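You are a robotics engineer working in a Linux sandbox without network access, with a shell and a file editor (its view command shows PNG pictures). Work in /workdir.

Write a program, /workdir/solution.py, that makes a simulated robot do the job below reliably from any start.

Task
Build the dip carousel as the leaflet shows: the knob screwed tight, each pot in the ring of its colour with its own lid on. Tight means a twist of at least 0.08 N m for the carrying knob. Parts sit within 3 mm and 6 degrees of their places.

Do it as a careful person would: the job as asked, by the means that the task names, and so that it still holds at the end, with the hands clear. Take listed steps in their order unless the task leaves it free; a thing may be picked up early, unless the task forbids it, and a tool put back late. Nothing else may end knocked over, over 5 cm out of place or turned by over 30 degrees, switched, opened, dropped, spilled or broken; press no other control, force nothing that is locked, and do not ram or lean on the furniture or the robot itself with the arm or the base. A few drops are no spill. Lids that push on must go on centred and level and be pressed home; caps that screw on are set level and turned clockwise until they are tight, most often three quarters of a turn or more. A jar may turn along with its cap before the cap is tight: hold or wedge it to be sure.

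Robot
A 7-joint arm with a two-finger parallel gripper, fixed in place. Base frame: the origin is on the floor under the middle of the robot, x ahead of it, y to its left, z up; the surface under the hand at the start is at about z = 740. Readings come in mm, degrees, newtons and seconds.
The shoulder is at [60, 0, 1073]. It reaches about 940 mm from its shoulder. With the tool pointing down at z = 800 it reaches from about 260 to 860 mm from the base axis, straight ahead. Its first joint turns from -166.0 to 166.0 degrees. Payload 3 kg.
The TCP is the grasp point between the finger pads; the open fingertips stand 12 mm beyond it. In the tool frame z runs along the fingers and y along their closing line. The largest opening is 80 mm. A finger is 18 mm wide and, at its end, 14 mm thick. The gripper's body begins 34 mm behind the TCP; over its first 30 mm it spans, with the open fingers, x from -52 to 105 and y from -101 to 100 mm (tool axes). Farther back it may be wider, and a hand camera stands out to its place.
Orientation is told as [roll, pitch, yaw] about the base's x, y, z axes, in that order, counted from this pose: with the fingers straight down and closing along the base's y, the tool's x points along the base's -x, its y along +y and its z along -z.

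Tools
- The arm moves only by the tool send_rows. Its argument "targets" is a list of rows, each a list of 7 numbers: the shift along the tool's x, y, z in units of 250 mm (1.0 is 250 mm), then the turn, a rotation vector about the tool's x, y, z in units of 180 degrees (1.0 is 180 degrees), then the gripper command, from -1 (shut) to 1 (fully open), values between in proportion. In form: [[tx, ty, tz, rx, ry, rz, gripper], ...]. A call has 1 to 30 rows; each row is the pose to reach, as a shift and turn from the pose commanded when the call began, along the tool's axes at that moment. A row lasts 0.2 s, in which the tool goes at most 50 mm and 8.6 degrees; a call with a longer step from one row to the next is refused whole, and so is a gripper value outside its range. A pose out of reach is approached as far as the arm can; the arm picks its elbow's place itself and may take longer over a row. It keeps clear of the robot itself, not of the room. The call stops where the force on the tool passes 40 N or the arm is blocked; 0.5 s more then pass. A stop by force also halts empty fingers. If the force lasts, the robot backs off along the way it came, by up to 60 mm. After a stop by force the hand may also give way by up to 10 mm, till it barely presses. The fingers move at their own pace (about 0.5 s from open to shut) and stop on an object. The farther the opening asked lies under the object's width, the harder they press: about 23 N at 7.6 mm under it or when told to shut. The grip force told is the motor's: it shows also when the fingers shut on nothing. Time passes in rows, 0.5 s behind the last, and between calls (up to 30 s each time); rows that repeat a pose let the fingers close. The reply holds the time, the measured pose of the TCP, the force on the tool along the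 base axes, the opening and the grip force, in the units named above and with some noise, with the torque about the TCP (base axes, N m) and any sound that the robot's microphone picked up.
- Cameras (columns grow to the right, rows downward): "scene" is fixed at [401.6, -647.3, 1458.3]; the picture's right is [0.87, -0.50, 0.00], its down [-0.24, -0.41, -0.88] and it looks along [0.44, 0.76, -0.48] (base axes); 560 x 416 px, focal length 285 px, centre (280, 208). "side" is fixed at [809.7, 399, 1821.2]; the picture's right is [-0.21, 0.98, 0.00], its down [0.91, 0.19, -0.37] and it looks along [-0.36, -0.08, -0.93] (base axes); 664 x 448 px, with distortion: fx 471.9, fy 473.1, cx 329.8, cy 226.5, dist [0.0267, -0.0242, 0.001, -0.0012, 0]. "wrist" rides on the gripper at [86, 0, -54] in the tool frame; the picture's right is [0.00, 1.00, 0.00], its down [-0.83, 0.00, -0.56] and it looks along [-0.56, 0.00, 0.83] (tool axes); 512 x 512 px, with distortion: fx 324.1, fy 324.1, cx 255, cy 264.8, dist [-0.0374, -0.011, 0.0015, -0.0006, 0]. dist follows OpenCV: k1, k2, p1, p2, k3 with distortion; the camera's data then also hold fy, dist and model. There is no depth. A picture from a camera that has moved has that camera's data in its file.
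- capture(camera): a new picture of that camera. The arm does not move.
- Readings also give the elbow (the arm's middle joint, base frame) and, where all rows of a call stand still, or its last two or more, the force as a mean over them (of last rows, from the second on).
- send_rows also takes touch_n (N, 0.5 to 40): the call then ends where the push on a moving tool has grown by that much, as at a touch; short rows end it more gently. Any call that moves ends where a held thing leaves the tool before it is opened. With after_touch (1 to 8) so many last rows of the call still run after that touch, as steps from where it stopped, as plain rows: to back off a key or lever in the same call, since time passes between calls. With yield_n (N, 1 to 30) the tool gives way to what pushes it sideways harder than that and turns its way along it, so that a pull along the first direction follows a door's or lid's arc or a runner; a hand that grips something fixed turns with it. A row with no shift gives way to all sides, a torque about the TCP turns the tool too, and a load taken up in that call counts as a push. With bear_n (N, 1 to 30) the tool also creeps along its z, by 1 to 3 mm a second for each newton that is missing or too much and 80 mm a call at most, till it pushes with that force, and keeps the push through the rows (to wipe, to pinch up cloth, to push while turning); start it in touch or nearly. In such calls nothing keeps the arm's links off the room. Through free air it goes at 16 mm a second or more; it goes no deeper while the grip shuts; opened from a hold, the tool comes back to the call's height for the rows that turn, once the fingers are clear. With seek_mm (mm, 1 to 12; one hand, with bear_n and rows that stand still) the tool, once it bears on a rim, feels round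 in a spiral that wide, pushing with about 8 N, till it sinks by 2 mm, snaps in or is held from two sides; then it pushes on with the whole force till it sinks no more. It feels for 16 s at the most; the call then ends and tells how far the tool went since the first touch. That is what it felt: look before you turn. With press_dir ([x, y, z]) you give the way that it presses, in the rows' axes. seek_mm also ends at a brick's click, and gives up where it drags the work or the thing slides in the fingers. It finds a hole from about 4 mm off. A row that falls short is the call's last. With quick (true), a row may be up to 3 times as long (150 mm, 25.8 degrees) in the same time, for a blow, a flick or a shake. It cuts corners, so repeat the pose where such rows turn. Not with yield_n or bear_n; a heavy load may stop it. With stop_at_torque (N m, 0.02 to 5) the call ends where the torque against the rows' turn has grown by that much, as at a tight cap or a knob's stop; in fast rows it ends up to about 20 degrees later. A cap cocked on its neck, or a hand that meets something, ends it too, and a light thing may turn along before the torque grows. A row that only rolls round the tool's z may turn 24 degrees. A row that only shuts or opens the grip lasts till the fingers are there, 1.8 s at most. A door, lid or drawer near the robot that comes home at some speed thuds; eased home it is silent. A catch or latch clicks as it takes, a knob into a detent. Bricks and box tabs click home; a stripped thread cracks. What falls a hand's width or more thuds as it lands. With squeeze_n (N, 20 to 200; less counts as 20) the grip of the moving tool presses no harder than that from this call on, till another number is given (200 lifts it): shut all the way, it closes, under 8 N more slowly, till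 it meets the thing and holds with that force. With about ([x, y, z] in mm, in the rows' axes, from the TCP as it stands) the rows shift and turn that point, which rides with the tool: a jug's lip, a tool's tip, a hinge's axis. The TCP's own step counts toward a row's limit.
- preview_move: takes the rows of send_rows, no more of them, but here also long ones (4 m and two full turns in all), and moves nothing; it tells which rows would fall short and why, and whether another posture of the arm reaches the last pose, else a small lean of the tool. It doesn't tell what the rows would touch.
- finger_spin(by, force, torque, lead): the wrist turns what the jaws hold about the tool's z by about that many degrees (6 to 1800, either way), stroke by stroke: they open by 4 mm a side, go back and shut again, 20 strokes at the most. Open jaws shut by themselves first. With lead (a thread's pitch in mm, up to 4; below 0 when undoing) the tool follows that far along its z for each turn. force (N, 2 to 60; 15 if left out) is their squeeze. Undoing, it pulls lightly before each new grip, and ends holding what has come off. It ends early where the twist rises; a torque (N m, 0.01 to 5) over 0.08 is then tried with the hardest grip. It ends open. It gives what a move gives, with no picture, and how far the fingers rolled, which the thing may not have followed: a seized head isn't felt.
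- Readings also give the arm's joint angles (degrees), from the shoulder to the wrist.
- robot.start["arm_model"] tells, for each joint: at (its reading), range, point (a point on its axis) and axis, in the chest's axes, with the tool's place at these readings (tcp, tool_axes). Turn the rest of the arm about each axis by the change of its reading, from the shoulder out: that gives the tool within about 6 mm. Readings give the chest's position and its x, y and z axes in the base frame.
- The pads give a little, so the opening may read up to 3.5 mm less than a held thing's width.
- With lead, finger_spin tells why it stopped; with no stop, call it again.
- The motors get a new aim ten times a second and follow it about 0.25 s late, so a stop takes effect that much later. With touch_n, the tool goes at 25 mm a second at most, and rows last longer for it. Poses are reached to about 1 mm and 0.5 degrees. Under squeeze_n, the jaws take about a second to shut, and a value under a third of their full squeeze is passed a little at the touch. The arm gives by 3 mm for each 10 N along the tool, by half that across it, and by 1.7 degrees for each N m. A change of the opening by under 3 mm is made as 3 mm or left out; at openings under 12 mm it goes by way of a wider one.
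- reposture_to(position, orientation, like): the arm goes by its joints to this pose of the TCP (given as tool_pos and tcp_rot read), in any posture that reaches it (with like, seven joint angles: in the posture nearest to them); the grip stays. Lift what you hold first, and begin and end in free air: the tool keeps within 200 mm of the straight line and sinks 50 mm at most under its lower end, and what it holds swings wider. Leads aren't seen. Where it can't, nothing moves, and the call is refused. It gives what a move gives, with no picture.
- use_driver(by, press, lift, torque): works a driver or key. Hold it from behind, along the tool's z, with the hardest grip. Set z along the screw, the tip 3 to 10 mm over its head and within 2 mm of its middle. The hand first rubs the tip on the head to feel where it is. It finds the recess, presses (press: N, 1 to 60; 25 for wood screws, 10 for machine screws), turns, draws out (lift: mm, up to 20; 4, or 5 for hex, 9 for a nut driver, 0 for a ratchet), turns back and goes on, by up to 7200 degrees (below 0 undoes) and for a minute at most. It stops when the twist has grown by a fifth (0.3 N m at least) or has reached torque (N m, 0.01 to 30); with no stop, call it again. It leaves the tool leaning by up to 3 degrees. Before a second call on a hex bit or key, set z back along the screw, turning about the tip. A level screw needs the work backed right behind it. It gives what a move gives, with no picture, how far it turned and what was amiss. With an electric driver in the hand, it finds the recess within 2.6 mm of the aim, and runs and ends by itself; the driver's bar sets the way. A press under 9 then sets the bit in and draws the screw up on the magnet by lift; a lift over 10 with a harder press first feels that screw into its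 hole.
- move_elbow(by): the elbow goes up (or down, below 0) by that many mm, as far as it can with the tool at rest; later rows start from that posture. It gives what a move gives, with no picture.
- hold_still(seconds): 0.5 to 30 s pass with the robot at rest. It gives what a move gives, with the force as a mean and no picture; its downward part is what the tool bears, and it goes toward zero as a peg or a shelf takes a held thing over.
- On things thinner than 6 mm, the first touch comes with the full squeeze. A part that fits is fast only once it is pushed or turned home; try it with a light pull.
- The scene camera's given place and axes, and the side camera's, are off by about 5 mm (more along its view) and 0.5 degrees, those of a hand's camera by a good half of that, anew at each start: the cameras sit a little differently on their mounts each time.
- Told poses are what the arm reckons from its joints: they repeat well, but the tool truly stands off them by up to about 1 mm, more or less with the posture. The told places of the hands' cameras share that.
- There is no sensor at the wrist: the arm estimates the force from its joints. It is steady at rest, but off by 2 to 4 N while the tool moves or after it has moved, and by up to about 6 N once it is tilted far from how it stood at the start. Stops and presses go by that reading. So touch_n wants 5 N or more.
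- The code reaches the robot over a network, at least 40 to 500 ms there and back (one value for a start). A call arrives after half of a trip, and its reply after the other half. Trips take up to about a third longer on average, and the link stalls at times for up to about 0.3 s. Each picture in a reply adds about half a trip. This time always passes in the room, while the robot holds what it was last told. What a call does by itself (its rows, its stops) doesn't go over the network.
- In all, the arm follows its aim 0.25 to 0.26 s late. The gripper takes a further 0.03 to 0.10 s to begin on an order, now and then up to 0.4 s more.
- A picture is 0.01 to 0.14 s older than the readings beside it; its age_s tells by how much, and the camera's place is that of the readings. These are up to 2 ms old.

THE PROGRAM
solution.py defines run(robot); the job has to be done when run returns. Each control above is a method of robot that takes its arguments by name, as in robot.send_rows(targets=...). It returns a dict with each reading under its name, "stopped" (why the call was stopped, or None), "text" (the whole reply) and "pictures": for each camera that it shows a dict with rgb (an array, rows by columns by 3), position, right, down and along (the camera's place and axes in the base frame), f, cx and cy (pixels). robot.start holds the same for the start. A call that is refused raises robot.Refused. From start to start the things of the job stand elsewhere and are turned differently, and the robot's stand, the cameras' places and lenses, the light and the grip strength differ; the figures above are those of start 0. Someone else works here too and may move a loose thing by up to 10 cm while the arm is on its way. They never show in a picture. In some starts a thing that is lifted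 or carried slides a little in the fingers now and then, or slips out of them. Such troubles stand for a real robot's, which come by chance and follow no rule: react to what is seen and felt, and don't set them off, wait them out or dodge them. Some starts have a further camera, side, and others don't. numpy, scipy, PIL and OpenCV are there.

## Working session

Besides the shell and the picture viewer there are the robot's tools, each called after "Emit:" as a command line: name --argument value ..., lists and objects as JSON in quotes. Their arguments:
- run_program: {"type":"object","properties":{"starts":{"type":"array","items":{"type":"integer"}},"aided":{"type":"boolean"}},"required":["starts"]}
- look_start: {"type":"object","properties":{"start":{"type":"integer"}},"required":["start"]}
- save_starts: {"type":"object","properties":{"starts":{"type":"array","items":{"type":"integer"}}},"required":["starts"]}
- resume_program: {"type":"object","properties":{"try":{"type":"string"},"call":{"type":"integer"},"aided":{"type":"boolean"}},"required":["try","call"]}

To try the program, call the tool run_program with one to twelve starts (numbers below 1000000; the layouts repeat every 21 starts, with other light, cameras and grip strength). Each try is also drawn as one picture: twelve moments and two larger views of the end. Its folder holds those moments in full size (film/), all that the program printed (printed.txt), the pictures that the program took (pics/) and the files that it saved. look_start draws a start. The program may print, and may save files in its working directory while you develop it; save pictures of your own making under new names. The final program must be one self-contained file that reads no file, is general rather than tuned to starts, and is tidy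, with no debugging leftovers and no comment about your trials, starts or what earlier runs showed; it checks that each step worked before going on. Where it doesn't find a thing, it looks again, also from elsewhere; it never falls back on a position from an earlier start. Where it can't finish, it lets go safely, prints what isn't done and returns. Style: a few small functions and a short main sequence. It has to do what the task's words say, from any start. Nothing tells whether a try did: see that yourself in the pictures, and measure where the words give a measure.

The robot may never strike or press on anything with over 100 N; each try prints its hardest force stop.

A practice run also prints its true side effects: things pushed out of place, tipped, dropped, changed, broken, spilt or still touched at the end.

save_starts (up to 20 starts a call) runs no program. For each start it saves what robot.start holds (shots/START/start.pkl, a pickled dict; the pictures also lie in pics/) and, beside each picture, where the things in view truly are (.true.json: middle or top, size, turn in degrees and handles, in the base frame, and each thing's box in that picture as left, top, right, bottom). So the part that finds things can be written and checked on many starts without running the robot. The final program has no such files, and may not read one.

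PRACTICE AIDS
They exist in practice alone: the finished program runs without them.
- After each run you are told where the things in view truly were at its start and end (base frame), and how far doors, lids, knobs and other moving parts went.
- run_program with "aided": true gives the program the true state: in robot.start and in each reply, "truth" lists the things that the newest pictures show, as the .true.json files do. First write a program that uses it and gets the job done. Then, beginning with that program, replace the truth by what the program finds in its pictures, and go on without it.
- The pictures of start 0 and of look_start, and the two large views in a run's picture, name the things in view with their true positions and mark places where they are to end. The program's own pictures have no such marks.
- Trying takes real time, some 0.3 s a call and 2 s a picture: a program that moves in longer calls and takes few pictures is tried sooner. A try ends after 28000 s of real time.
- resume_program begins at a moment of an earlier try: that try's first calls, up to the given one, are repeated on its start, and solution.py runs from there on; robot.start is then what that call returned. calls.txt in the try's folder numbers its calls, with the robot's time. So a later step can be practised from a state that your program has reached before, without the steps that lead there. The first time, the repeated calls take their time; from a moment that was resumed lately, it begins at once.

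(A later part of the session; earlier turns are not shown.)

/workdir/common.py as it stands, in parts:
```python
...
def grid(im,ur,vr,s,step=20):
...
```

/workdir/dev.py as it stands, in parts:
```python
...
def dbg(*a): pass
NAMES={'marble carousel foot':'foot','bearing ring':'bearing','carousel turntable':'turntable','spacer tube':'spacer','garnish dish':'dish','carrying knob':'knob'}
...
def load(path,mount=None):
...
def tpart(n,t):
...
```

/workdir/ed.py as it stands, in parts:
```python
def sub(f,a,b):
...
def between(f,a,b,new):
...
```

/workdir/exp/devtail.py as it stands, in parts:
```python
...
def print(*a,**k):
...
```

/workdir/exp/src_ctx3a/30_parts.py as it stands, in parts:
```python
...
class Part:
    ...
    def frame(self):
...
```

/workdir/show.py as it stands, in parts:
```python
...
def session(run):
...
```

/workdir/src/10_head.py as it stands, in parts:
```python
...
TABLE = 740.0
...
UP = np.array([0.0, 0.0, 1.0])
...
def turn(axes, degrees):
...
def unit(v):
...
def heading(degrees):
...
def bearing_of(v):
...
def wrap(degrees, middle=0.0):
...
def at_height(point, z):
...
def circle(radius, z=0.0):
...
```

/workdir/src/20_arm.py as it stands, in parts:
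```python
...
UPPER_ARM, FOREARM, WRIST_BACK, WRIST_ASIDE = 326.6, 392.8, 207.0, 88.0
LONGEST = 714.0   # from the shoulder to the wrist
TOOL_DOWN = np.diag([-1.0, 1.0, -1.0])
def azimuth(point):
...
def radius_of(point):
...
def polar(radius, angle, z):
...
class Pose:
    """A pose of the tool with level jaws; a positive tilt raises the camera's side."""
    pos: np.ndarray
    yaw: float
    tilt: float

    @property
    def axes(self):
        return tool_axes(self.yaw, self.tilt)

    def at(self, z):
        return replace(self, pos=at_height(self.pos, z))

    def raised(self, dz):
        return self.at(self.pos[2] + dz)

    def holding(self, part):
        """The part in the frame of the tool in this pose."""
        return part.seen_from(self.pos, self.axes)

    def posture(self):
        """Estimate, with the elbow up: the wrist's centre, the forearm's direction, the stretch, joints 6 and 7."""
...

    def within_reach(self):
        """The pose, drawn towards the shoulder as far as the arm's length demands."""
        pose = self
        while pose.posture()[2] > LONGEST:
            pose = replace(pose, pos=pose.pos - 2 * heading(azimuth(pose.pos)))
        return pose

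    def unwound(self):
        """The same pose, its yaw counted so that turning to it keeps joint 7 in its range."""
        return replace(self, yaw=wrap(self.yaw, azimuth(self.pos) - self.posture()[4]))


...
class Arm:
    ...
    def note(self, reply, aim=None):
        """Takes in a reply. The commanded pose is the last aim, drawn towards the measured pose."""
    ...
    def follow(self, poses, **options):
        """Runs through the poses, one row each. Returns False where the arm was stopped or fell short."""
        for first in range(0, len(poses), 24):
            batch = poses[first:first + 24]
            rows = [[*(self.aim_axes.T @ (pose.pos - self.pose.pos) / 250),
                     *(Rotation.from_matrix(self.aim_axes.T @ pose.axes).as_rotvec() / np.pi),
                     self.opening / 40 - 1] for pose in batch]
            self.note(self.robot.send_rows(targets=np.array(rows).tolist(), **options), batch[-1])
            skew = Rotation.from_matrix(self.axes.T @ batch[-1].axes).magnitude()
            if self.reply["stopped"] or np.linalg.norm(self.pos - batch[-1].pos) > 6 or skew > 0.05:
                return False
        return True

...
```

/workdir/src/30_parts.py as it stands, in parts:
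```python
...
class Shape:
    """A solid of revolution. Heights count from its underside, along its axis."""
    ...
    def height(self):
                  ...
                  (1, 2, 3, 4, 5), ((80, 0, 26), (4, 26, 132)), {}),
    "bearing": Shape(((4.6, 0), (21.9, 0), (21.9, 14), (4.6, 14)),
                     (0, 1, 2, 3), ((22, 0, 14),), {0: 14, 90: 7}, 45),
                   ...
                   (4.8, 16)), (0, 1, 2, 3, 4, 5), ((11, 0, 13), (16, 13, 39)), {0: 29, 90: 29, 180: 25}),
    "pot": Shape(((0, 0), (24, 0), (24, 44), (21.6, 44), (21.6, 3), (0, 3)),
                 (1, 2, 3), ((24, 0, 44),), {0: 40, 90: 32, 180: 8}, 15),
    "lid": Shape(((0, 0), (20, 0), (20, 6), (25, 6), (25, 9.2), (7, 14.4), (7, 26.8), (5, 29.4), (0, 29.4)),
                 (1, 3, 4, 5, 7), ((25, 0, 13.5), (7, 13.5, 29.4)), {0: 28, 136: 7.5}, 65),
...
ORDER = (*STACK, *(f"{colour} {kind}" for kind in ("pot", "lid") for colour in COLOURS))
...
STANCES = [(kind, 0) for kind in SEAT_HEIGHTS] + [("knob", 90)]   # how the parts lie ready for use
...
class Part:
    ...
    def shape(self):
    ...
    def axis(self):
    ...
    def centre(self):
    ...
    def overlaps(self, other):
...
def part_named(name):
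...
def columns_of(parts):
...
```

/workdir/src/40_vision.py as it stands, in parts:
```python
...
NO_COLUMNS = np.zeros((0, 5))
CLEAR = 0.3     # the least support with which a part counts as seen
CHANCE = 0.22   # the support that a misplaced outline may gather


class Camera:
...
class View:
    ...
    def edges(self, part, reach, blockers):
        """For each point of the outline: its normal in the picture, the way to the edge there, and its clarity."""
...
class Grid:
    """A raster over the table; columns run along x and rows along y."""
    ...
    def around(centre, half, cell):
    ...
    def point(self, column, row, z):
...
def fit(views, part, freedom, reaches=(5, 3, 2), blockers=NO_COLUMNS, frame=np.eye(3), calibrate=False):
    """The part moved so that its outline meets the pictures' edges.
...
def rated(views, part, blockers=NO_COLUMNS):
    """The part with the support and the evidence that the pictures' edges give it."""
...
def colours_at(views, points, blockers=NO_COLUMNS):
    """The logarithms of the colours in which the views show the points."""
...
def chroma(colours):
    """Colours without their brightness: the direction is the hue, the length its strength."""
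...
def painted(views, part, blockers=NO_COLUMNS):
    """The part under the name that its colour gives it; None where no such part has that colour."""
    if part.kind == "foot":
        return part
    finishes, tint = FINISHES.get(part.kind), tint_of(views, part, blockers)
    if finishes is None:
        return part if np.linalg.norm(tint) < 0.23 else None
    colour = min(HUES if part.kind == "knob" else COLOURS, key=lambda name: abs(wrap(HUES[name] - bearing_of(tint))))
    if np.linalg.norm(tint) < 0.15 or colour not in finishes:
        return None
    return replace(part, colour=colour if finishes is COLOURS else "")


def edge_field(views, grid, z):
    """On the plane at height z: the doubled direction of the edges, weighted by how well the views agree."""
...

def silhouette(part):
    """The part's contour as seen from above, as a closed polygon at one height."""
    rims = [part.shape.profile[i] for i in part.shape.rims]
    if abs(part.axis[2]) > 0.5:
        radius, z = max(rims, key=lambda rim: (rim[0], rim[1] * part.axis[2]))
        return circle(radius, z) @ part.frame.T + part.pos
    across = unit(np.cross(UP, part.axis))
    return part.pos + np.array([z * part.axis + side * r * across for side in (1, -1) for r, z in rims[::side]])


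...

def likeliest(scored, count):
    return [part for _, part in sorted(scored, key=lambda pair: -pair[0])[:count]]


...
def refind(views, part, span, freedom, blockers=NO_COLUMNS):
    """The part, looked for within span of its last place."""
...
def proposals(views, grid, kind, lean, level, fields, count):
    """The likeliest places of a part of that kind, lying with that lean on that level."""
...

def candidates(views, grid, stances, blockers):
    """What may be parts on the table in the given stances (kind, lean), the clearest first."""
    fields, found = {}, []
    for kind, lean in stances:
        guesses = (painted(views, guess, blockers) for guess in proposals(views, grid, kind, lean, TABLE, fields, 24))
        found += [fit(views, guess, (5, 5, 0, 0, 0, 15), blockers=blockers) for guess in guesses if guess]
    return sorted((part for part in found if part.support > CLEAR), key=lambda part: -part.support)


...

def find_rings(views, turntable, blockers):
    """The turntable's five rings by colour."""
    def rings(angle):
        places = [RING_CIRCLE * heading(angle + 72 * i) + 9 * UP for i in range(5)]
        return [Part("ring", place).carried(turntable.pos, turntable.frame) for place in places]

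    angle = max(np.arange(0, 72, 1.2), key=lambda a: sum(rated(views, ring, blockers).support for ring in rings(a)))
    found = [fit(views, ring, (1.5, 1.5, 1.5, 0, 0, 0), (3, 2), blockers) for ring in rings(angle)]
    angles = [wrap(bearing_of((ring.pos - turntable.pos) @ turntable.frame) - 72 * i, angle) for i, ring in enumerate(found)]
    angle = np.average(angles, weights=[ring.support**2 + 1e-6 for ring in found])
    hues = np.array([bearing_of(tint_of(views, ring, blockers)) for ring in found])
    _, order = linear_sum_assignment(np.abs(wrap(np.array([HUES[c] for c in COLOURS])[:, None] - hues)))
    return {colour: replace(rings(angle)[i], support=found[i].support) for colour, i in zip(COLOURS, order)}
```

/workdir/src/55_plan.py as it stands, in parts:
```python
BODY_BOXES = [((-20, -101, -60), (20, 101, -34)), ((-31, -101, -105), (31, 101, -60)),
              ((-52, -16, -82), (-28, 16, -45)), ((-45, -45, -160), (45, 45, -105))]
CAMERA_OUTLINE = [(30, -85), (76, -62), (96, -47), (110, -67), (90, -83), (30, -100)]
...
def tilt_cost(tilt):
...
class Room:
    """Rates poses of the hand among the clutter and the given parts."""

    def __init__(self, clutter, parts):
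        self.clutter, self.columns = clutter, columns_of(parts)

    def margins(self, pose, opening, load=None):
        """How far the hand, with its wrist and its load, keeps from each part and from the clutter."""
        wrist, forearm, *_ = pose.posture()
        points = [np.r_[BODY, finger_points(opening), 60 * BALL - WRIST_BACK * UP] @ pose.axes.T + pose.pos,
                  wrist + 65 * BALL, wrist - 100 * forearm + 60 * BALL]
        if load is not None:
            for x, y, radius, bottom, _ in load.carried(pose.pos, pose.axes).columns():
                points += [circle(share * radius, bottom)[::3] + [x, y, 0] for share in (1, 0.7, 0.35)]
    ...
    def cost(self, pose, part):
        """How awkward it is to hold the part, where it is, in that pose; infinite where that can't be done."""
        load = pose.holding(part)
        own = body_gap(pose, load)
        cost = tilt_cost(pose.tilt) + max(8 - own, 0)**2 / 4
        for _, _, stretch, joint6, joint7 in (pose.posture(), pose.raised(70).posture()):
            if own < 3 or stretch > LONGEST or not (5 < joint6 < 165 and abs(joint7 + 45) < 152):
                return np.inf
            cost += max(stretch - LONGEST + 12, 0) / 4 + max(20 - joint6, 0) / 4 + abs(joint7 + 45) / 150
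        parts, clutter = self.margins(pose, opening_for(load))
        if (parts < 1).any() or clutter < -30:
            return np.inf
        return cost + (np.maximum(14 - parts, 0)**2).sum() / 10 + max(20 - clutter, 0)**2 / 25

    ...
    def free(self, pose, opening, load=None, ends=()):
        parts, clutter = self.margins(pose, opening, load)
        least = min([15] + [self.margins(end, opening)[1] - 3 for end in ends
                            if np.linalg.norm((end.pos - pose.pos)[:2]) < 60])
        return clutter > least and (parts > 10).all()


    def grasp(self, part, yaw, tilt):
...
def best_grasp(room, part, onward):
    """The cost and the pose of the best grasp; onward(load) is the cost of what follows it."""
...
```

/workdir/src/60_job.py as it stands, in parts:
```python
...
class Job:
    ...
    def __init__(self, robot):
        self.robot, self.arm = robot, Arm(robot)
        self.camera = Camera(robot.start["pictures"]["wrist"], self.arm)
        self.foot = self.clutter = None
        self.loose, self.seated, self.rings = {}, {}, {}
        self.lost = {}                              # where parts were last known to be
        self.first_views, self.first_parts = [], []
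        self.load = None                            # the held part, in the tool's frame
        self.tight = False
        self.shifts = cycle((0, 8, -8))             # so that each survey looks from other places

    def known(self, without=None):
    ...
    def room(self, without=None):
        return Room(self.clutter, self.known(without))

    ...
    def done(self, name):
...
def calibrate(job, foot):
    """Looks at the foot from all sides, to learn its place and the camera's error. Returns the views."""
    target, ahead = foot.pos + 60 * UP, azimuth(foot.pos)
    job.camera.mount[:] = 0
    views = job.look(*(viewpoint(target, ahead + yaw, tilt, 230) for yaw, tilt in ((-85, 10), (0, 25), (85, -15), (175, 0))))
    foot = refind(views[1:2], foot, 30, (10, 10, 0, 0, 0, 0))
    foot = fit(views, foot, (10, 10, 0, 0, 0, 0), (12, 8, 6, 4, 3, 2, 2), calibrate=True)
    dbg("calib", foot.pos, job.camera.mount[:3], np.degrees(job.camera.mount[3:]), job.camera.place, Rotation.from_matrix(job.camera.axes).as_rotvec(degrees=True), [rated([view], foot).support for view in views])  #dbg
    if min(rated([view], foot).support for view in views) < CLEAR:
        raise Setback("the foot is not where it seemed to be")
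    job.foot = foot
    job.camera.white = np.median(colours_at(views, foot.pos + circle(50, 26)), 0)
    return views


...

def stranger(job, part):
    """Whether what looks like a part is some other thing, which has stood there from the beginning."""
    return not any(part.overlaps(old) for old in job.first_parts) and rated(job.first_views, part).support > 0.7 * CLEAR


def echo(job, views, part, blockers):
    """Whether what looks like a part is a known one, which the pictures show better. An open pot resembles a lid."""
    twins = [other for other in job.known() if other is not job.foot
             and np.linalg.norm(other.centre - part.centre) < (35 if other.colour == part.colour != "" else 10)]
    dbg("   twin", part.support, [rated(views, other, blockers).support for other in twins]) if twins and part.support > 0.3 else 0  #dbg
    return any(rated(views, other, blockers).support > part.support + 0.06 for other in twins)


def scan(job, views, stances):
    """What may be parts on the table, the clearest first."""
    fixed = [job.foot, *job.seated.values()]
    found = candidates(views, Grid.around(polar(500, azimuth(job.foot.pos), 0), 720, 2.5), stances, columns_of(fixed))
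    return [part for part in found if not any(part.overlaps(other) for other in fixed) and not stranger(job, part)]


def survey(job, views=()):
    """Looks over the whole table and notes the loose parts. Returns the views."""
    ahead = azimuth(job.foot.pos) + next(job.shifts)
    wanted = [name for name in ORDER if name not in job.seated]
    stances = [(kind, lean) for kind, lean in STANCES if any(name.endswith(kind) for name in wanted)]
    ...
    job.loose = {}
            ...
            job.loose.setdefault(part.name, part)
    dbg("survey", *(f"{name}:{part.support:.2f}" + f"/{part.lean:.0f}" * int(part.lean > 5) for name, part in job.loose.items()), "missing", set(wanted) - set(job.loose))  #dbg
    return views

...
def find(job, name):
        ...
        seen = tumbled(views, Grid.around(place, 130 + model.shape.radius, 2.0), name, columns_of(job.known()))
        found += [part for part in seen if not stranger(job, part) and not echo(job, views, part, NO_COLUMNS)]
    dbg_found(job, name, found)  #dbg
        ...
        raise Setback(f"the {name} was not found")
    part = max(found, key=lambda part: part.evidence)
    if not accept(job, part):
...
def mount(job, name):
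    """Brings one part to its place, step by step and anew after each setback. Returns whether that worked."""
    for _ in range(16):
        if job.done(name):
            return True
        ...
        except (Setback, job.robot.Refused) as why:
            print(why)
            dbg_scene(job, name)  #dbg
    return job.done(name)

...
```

```bash
cd /workdir && python - <<'E'
from ed import *
between('30_parts.py','    "bearing": Shape(','    "pot": Shape(','''    "bearing": Shape(((5, 0), (21.9, 0), (21.9, 14), (5, 14)),
                     (0, 1, 2, 3), ((22, 0, 14),), {0: 14, 90: 7}, 45),
    "turntable": Shape(((5, 0), (103.7, 0), (103.7, 9), (14.9, 9), (14.9, 26), (5, 26)),
                       (1, 2, 3, 4, 5), ((104, 0, 9), (15, 9, 26)), {0: 23}),
    "ring": Shape(((26.5, 0), (30.3, 0), (30.3, 8), (26.5, 8)),
                  (0, 1, 2, 3), ((30.5, 0, 8),), {}),
    "spacer": Shape(((5, 0), (12.9, 0), (12.9, 50), (5, 50)),
                    (0, 1, 2, 3), ((13, 0, 50),), {0: 42, 90: 38}),
    "dish": Shape(((5, 0), (29.9, 0), (32.9, 14), (29.8, 14), (27, 4.6), (5, 4.6)),
                  (0, 1, 2, 3, 4, 5), ((33, 0, 14),), {0: 14, 180: 7}, 98),
    "knob": Shape(((4.8, 0), (10.8, 0), (10.8, 13.2), (16, 20.9), (16, 34.1), (11.1, 39.1), (0, 39.1), (0, 16),
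                   (4.8, 16)), (0, 1, 2, 3, 4, 5), ((11, 0, 13), (16, 13, 39)), {0: 29, 90: 29, 180: 25}),
''')
sub('30_parts.py','(7, 14.4), (7, 26.8)','(7, 14.7), (7, 26.8)')

# proposals from all rims
between('40_vision.py','def silhouette(part):','def likeliest','''def contours(part):
    """The part's edges as seen from above, as closed polygons, each at about one height."""
    rims = [part.shape.profile[i] for i in part.shape.rims]
    if abs(part.axis[2]) > 0.5:
        low = min(z * part.axis[2] for _, z in rims)
        return [circle(r, z) @ part.frame.T + part.pos for r, z in rims if r > 10 or z * part.axis[2] > low]
    across = unit(np.cross(UP, part.axis))
    return [part.pos + np.array([z * part.axis + side * r * across for side in (1, -1) for r, z in rims[::side]])]


def resemblance(edges, polygon, cell):
    """For each cell of an edge field: how well the polygon, put there, lies along the edges."""
    half = int(np.abs(polygon[:, :2]).max() / cell) + 2
    kernel = np.zeros((2 * half + 1, 2 * half + 1, 2), np.float32)
    for start, end in zip(polygon, np.roll(polygon, -1, 0)):
        side = np.linalg.norm(end - start)
        cells = np.round(np.linspace(start, end, int(side) + 1, endpoint=False) / cell + half).astype(int)
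        np.add.at(kernel, (cells[:, 1], cells[:, 0]), -heading(2 * bearing_of(end - start))[:2] * side / len(cells))
    kernel /= np.linalg.norm(kernel, axis=2).sum()
    return sum(cv2.filter2D(np.ascontiguousarray(edges[..., i]), -1, kernel[..., i]) for i in (0, 1))


def matches(views, grid, model, fields):
    """Scores and copies of the model at the places where its contours meet the edges."""
    model, scores = replace(model, pos=model.pos - at_height(model.centre, 0)), []
    for polygon in contours(model):
        z = 2 * round(polygon[:, 2].mean() / 2)
        if z not in fields:
            fields[z] = edge_field(views, grid, z)
        scores.append(resemblance(fields[z], polygon, grid.cell))
    score = np.mean(scores, 0)
    rows, columns = np.nonzero((score == cv2.dilate(score, np.ones((7, 7), np.uint8))) & (score > 0.15))
    return [(score[row, column], replace(model, pos=model.pos + grid.point(column, row, 0)))
            for row, column in zip(rows, columns)]


''')
sub('40_vision.py','''    """What may be parts on the table in the given stances (kind, lean), the clearest first."""''','''    """What may be parts on the table in the given stances (kind, lean), the clearest first."""''')

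# calibration from several starts
between('60_job.py','    foot = refind(views[1:2], foot, 30','    dbg("calib"','''    rough, tries = refind(views[1:2], foot, 30, (10, 10, 0, 0, 0, 0)), []
    for depth in range(-12, 13, 3):   # the rims of the foot's chamfer are easily mistaken for each other
        job.camera.mount[2] = depth
        rough = fit(views, rough, (10, 10, 0, 0, 0, 0), (5, 3, 2, 2, 2) if tries else (12, 8, 5, 3, 2, 2), calibrate=True)
        tries.append((rough, job.camera.mount.copy()))
    foot, job.camera.mount = max(tries, key=lambda pair: pair[0].support)
''')

# hand model, reach
sub('55_plan.py','((-52, -16, -82), (-28, 16, -45)), ((-45, -45, -160), (45, 45, -105))]','((-52, -16, -82), (-28, 16, -45)), ((-45, -45, -160), (45, 45, -105)),\n              ((-92, -32, -160), (-45, 32, -105))]')
sub('20_arm.py','LONGEST = 714.0   # from the shoulder to the wrist','SHORTEST, LONGEST = 222.0, 714.0   # from the shoulder to the wrist')
between('20_arm.py','    def within_reach(self):','    def unwound','''    def within_reach(self):
        """The pose, shifted towards or away from the shoulder as far as the arm's length demands."""
        pose, out = self, heading(azimuth(self.pos))
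        while pose.posture()[2] > LONGEST:
            pose = replace(pose, pos=pose.pos - 2 * out)
        while pose.posture()[2] < SHORTEST:
            pose = replace(pose, pos=pose.pos + 2 * out)
        return pose

''')
E
cat > t27.py <<'E'
import glob,json,numpy as np
from dev import NAMES
for s in range(21):
    best={}
    for f in glob.glob(f'shots/{s}/**/*.true.json',recursive=True)+glob.glob(f'shots/{s+21}/**/*.true.json',recursive=True):
        j=json.load(open(f)); j=j if isinstance(j,list) else j.get('things',j)
        for t in j:
            if t['name'] in NAMES: c=t['centre']; best[NAMES[t['name']]]=(round(np.hypot(c[0]-60,c[1])),c)
    o=sorted(best.items(),key=lambda kv:kv[1][0])
    print(s,len(o),[(k,v[0]) for k,v in o[:2]+o[-2:]],best.get('foot'))
E
python t27.py
```

```text
0 16 [('green lid', 350), ('blue pot', 355), ('bearing', 822), ('turntable', 882)] (613, [600.0, 290.0, 806.0])
1 16 [('green lid', 405), ('purple lid', 410), ('dish', 789), ('turntable', 885)] (666, [600.0, 390.0, 806.0])
2 16 [('knob', 304), ('yellow lid', 315), ('yellow pot', 760), ('purple pot', 805)] (509, [396.0, 382.0, 806.0])
3 16 [('blue lid', 384), ('green lid', 476), ('turntable', 805), ('spacer', 836)] (657, [650.0, 290.0, 806.0])
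4 16 [('red pot', 398), ('green lid', 466), ('red lid', 783), ('turntable', 819)] (666, [600.0, 390.0, 806.0])
5 16 [('blue lid', 491), ('purple pot', 512), ('red lid', 824), ('turntable', 830)] (731, [750.0, 240.0, 806.0])
6 15 [('yellow lid', 488), ('blue lid', 497), ('red lid', 841), ('red pot', 858)] None
7 15 [('purple lid', 420), ('green lid', 450), ('green pot', 838), ('dish', 848)] None
8 16 [('green lid', 386), ('blue lid', 416), ('turntable', 858), ('green pot', 885)] (681, [650.0, 340.0, 806.0])
9 16 [('blue lid', 452), ('red lid', 501), ('blue pot', 823), ('turntable', 877)] (703, [700.0, 290.0, 806.0])
10 16 [('blue pot', 387), ('blue lid', 414), ('turntable', 796), ('red pot', 800)] (657, [650.0, 290.0, 806.0])
11 15 [('blue lid', 400), ('green lid', 434), ('red pot', 755), ('turntable', 801)] None
12 15 [('knob', 366), ('red lid', 451), ('red pot', 830), ('turntable', 839)] None
13 16 [('green lid', 464), ('blue lid', 471), ('turntable', 832), ('dish', 835)] (703, [700.0, 290.0, 806.0])
14 15 [('green lid', 508), ('blue pot', 508), ('turntable', 829), ('green pot', 863)] None
15 16 [('purple lid', 409), ('green lid', 437), ('spacer', 731), ('turntable', 815)] (591, [600.0, 240.0, 806.0])
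16 15 [('blue lid', 427), ('green lid', 459), ('turntable', 869), ('green pot', 892)] None
17 16 [('knob', 367), ('red lid', 382), ('turntable', 746), ('spacer', 857)] (613, [600.0, 290.0, 806.0])
18 16 [('purple lid', 475), ('spacer', 493), ('dish', 831), ('turntable', 839)] (703, [700.0, 290.0, 806.0])
19 16 [('green pot', 283), ('blue lid', 335), ('purple pot', 723), ('dish', 765)] (526, [550.0, 190.0, 806.0])
20 16 [('purple lid', 355), ('red pot', 414), ('turntable', 797), ('dish', 810)] (613, [600.0, 290.0, 806.0])
```

```bash
cd /workdir && cat > t28.py <<'E'
from show import *
for run in sys.argv[1:]:
    V,T,cam,foot=session(run); V=V[1:23]; t0=time.process_time()
    views=V[:4]; cam.mount[:]=0
    rough, tries = refind(views[1:2], replace(foot,pos=foot.pos+[3,3,0]), 30, (10, 10, 0, 0, 0, 0)), []
    for depth in range(-12, 13, 3):
        cam.mount[2] = depth
        rough = fit(views, rough, (10, 10, 0, 0, 0, 0), (5, 3, 2, 2, 2) if tries else (12, 8, 5, 3, 2, 2), calibrate=True)
        tries.append((rough, cam.mount.copy()))
    foot, cam.mount = max(tries, key=lambda pair: pair[0].support)
    print(run,np.round(cam.mount[:3],1),[f"{m[2]:.0f}:{p.support:.2f}" for p,m in tries])
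    T0={}
    for v in V:
        for t in v.raw['truth']: T0.setdefault(NAMES.get(t['name'],t['name']),t)
    C=candidates(V,Grid.around(polar(500, azimuth(foot.pos), 0), 720, 2.5),STANCES,foot.columns())
    good={};bad=[]
    for p in C:
        d={n:np.linalg.norm(p.centre[:2]-t['centre'][:2]) for n,t in T0.items()}; n=min(d,key=d.get)
        if n==p.name and d[n]<6: good.setdefault(n,p)
        elif not (n in ORDER and d[n]<30) and not p.overlaps(foot): bad.append(f"{p.name}@{n}:{p.support:.2f}/{p.evidence:.0f}")
    print('  missing',set(ORDER)-set(good),'low sup',[f"{p.name}:{p.support:.2f}/{p.evidence:.0f}" for p in sorted(good.values(),key=lambda p:p.support)[:2]+sorted(good.values(),key=lambda p:p.evidence)[:2]],'\n  bad',bad[:8],round(time.process_time()-t0))
E
OMP_NUM_THREADS=1 python t28.py 020_start{63,64,65,66,67,68,70}
```

```text
020_start63 [ 2.2 -0.3  1.8] ['2:0.70', '-5:0.50', '-5:0.50', '2:0.70', '2:0.70', '2:0.70', '2:0.70', '8:0.56', '8:0.56']
  missing set() low sup ['knob:0.50/432', 'spacer:0.57/384', 'green lid:0.61/335', 'blue pot:0.61/343'] 
  bad ['dish@turntable:0.45/330', 'yellow lid@turntable:0.45/152', 'yellow lid@turntable:0.44/167', 'yellow lid@turntable:0.44/110', 'yellow lid@turntable:0.44/184', 'bearing@juice pan:0.42/26', 'spacer@wheel knob:0.40/99', 'spacer@juice pan:0.38/19'] 18
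020_start64 [ 0.5 -2.2 -5.9] ['-6:0.62', '-6:0.62', '-6:0.62', '-6:0.62', '1:0.53', '1:0.53', '1:0.53', '1:0.53', '5:0.38']
  missing set() low sup ['knob:0.44/328', 'purple pot:0.52/458', 'purple lid:0.61/243', 'green lid:0.57/275'] 
  bad ['green lid@juice pan:0.55/70', 'spacer@juice pan:0.46/27', 'yellow lid@turntable:0.45/294', 'green pot@juice pan:0.44/49', 'bearing@juice pan:0.42/37', 'yellow lid@turntable:0.41/124', 'red lid@turntable:0.40/133', 'dish@juice pan:0.40/73'] 19
020_start65 [-0.8  2.2  0.9] ['1:0.68', '-5:0.49', '-5:0.49', '1:0.69', '1:0.68', '1:0.69', '1:0.69', '8:0.57', '8:0.56']
  missing set() low sup ['knob:0.43/166', 'green lid:0.53/318', 'knob:0.43/166', 'purple lid:0.56/228'] 
  bad ['green lid@juice pan:0.53/85', 'yellow lid@turntable:0.49/253', 'yellow lid@turntable:0.47/209', 'dish@turntable:0.46/389', 'dish@turntable:0.46/324', 'yellow lid@turntable:0.44/164', 'green pot@juice pan:0.39/69', 'yellow lid@turntable:0.38/147'] 18
020_start66 [-0.4  0.1  3.3] ['3:0.63', '-3:0.45', '-3:0.46', '3:0.63', '3:0.63', '3:0.63', '3:0.63', '9:0.50', '10:0.50']
  missing set() low sup ['knob:0.46/352', 'purple pot:0.50/409', 'spacer:0.60/200', 'yellow pot:0.52/304'] 
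  bad ['yellow lid@turntable:0.52/243', 'green lid@juice pan:0.51/131', 'yellow lid@turntable:0.49/187', 'yellow lid@turntable:0.47/313', 'bearing@juice pan:0.45/53', 'bearing@juice pan:0.44/82', 'dish@turntable:0.43/321', 'dish@turntable:0.43/260'] 18
020_start67 [-1.5  2.2  0.6] ['1:0.68', '-5:0.49', '-3:0.48', '1:0.68', '1:0.68', '1:0.68', '1:0.68', '8:0.54', '8:0.54']
  missing set() low sup ['knob:0.43/313', 'green lid:0.51/341', 'spacer:0.60/300', 'red lid:0.61/302'] 
  bad ['bearing@juice pan:0.46/40', 'spacer@juice pan:0.45/26', 'yellow lid@turntable:0.45/184', 'yellow lid@turntable:0.44/319', 'dish@turntable:0.42/321', 'dish@juice pan:0.41/72', 'dish@turntable:0.40/259', 'yellow lid@turntable:0.39/242'] 19
020_start68 [-0.5  1.2 -1.2] ['-1:0.68', '-1:0.68', '-1:0.68', '-1:0.68', '-1:0.68', '-1:0.69', '6:0.56', '6:0.56', '6:0.56']
  missing set() low sup ['knob:0.47/381', 'dish:0.58/594', 'knob:0.47/381', 'blue pot:0.61/417'] 
  bad ['green lid@juice cup:0.50/108', 'yellow lid@turntable:0.49/270', 'yellow lid@turntable:0.45/150', 'dish@turntable:0.43/574', 'yellow lid@turntable:0.43/315', 'yellow lid@turntable:0.42/215', 'yellow lid@turntable:0.40/136', 'green pot@juice cup:0.39/86'] 17
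020_start70 [-0.5  1.5 -4.7] ['-5:0.69', '-5:0.69', '-5:0.69', '-5:0.69', '-5:0.69', '2:0.56', '2:0.56', '2:0.56', '3:0.56']
  missing set() low sup ['knob:0.49/223', 'purple pot:0.58/422', 'knob:0.49/223', 'purple lid:0.65/356'] 
  bad ['green lid@juice cup:0.54/158', 'yellow lid@turntable:0.48/203', 'yellow lid@turntable:0.47/265', 'yellow lid@turntable:0.47/162', 'dish@turntable:0.45/328', 'bearing@juice cup:0.43/83', 'dish@turntable:0.43/244', 'yellow lid@turntable:0.40/258'] 19
```

```bash
cd /workdir && python - <<'E'
from ed import *
sub('30_parts.py','''    @property
    def axis(self):''','''    @property
    def merit(self):
        return self.support * self.evidence

    @property
    def axis(self):''')
between('40_vision.py','def candidates(','def find_rings','''def best_attested(parts):
    return sorted((part for part in parts if part.support > CLEAR), key=lambda part: -part.merit)


def stands_free(views, part, blockers):
    """Whether the bare table shows round the part."""
    colours = colours_at(views, circle(part.shape.radius + 14)[::4] + at_height(part.centre, TABLE), blockers)
    return len(colours) > 0 and np.median(np.linalg.norm(chroma(colours - views[0].camera.white), axis=1)) < GREY


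def candidates(views, grid, stances, blockers):
    """What may be parts on the table in the given stances (kind, lean), the best attested first."""
    fields = {}
    guesses = [painted(views, guess, blockers) for kind, lean in stances
               for guess in proposals(views, grid, kind, lean, TABLE, fields, 24)]
    return best_attested(fit(views, guess, (5, 5, 0, 0, 0, 15), blockers=blockers) for guess in guesses if guess)


def tumbled(views, grid, name, blockers):
    """What may be the named part in any stance and on top of anything, the best attested first."""
    model, fields = part_named(name), {}
    guesses = [painted(views, guess, blockers) for level in TABLE + np.arange(0, 130, 12)
               for lean in model.shape.stances for guess in proposals(views, grid, model.kind, lean, level, fields, 8)]
    found = [fit(views, guess, (5, 5, 6, 15, 15, 15), (7, 5, 4), blockers)
             for guess in guesses if guess and guess.name == name]
    return best_attested(fit(views, part, (3, 3, 3, 10, 10, 10), (4, 3, 2, 2), blockers)
                         for part in sorted(found, key=lambda part: -part.evidence)[:20])


''')
sub('40_vision.py','np.linalg.norm(tint) < 0.23','np.linalg.norm(tint) < GREY')
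sub('40_vision.py','may gather\n','may gather\nGREY = 0.23     # the strongest tint that the light gives to something grey\n')
between('60_job.py','def stranger(','def echo','''def stranger(job, part):
    """Whether what looks a little like a part is some other thing, which has stood there from the beginning."""
    before = rated(job.first_views, part)
    return before.support > CHANCE and before.merit < 100 and not any(part.overlaps(old) for old in job.first_parts)


''')
between('60_job.py','def scan(','def survey','''def scan(job, views, stances):
    """What may be parts on the table, the best attested first."""
    fixed = [job.foot, *job.seated.values()]
    grid, blockers = Grid.around(polar(500, azimuth(job.foot.pos), 0), 720, 2.5), columns_of(fixed)
    return [part for part in candidates(views, grid, stances, blockers) if part.merit > 25 and not stranger(job, part)
            and stands_free(views, part, blockers) and not any(part.overlaps(other) for other in fixed)]


''')
sub('60_job.py','part = max(found, key=lambda part: part.evidence)','part = best_attested(found)[0]')
sub('60_job.py','found += [part for part in seen if not stranger(job, part) and not echo(job, views, part, NO_COLUMNS)]',
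 'found += [part for part in seen if part.merit > 20 and not stranger(job, part) and not echo(job, views, part)]')
sub('60_job.py','def echo(job, views, part, blockers):','def echo(job, views, part, blockers=NO_COLUMNS):')

# snags
sub('55_plan.py','''    """Rates poses of the hand among the clutter and the given parts."""

    def __init__(self, clutter, parts):
        self.clutter, self.columns = clutter, columns_of(parts)
''','''    """Rates poses of the hand among the clutter and the given parts. It shuns poses in which a step failed."""

    def __init__(self, clutter, parts, snags):
        self.clutter, self.columns, self.snags = clutter, columns_of(parts), snags

    def snags_near(self, pose):
        return sum(np.linalg.norm((snag.pos - pose.pos)[:2]) < 50 and pose.pos[2] < snag.pos[2] + 30
                   and abs(wrap(snag.yaw - pose.yaw)) < 35 for snag in self.snags)
''')
sub('55_plan.py','cost = tilt_cost(pose.tilt) + max(8 - own, 0)**2 / 4','cost = tilt_cost(pose.tilt) + max(8 - own, 0)**2 / 4 + 15 * self.snags_near(pose)')
sub('55_plan.py','if own < 3 or stretch > LONGEST or not (5 < joint6 < 165 and abs(joint7 + 45) < 152):','if own < 3 or not (SHORTEST < stretch < LONGEST and 5 < joint6 < 165 and abs(joint7 + 45) < 152):')
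sub('55_plan.py','''        return clutter > least and (parts > 10).all()

''','''        return clutter > least and (parts > 10).all() and not self.snags_near(pose)
''')
sub('60_job.py','return Room(self.clutter, self.known(without))','return Room(self.clutter, self.known(without), self.snags)')
sub('60_job.py','''        self.tight = False
''','''        self.tight = False
        self.snags = []                             # the poses in which steps with the present part have failed
''')
sub('60_job.py','''    for _ in range(16):
        if job.done(name):''','''    job.snags = []
    for _ in range(16):
        if job.done(name):''')
sub('60_job.py','''            print(why)
            dbg_scene''','''            print(why)
            job.snags.append(job.arm.pose)
            dbg_scene''')

between('20_arm.py','            rows = [[*(self.aim_axes','            skew =','''            rows = np.array([[*(self.aim_axes.T @ (pose.pos - self.pose.pos) / 250),
                              *(Rotation.from_matrix(self.aim_axes.T @ pose.axes).as_rotvec() / np.pi)] for pose in batch])
            pieces = int(max(np.linalg.norm(rows[0, :3]) / 0.18, np.linalg.norm(rows[0, 3:]) / 0.045)) + 1
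            rows = np.r_[np.linspace(0 * rows[0], rows[0], pieces + 1)[1:-1], rows]
            targets = [[*row, self.opening / 40 - 1] for row in rows.tolist()]
            self.note(self.robot.send_rows(targets=targets, **options), batch[-1])
''')
E
sed -i 's/f"{name}:{part.support:.2f}"/f"{name}:{part.support:.2f}*{part.merit:.0f}"/' src/60_job.py
./build.sh dev
cat > t29.py <<'E'
# offline planning for all layouts with true parts and boxes for the leaflet
import glob,json,sys
from dev import *
class Box:
    def __init__(s,L): s.L=L
    def clearance(s,p):
        d=np.full(p.shape[:-1],500.)
        for t in s.L:
            q=np.abs((p-t['centre'])@turn('z',t['yaw']))-np.array(t['size'])/2
            d=np.minimum(d,np.linalg.norm(np.maximum(q,0),axis=-1)+np.minimum(q.max(-1),0))
        return d
for s in map(int,sys.argv[1:]):
    T={}
    for f in glob.glob(f'shots/{s}/**/*.true.json',recursive=True)+glob.glob(f'shots/{s+21}/**/*.true.json',recursive=True):
        j=json.load(open(f)); j=j if isinstance(j,list) else j.get('things',j)
        for t in j: T[NAMES.get(t['name'],t['name'])]=t
    P={n:tpart(n,T[n]) for n in ORDER if n in T}; out=[]
    for n,p in list(P.items()):
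        room=Room(Box([t for k,t in T.items() if 'leaflet' in k]),[q for k,q in P.items() if k!=n],[])
        c,g=best_grasp(room,p,lambda l:0); P.pop(n)
        if c>12: out.append(f"{n} r{radius_of(p.pos):.0f} c{c:.0f}"+(f" y{wrap(g.yaw-azimuth(g.pos)):.0f} t{g.tilt}" if g else ''))
    print(s,out)
E
OMP_NUM_THREADS=1 python t29.py $(seq 0 20)
```

```text
1574 solution.py
0 ['turntable r882 c16 y171 t40']
1 ['turntable r885 c18 y158 t50']
2 []
3 []
4 []
5 []
6 []
7 []
8 ['green pot r885 c13 y17 t-40']
9 ['turntable r877 c13 y169 t35']
10 []
11 []
12 []
13 []
14 []
15 []
16 ['green pot r892 c23 y170 t50']
17 []
18 []
19 []
20 []
```

```bash
cd /workdir
cat > summ.py <<'E'
import sys,glob,re
for d in sorted(glob.glob(f'runs/{sys.argv[1]}_*')):
    L=open(d+'/log.txt').read().split('\n'); print('==',d[5:],[l.split()[-1] for l in L if ' cpu ' in l])
    for l in L:
        m=re.search(r'survey (.*) missing (.*)',l)
        if m:
            v=sorted((float(x[2]),x[0].strip(),x[1]) for x in re.findall(r'([a-z ]+):([\d.]+)\*(\d+)',m[1]))
            if l is [x for x in L if ' survey ' in x][0]: print('   survey',v[:2],m[2])
        m=re.search(r'load ([a-z ]+) still ([\d.]+) moved ([\d.]+)',l)
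        if m and float(m[3])>1.25*float(m[2])+.06: print('  ',l[:130])
        if 'PRINT' in l or 'SOUND' in l or 'DROP' in l or (' down ' in l and '[0 0]' not in l) or 'parked' in l: print('  ',l[:130])
E
```

```text
(no output)
```

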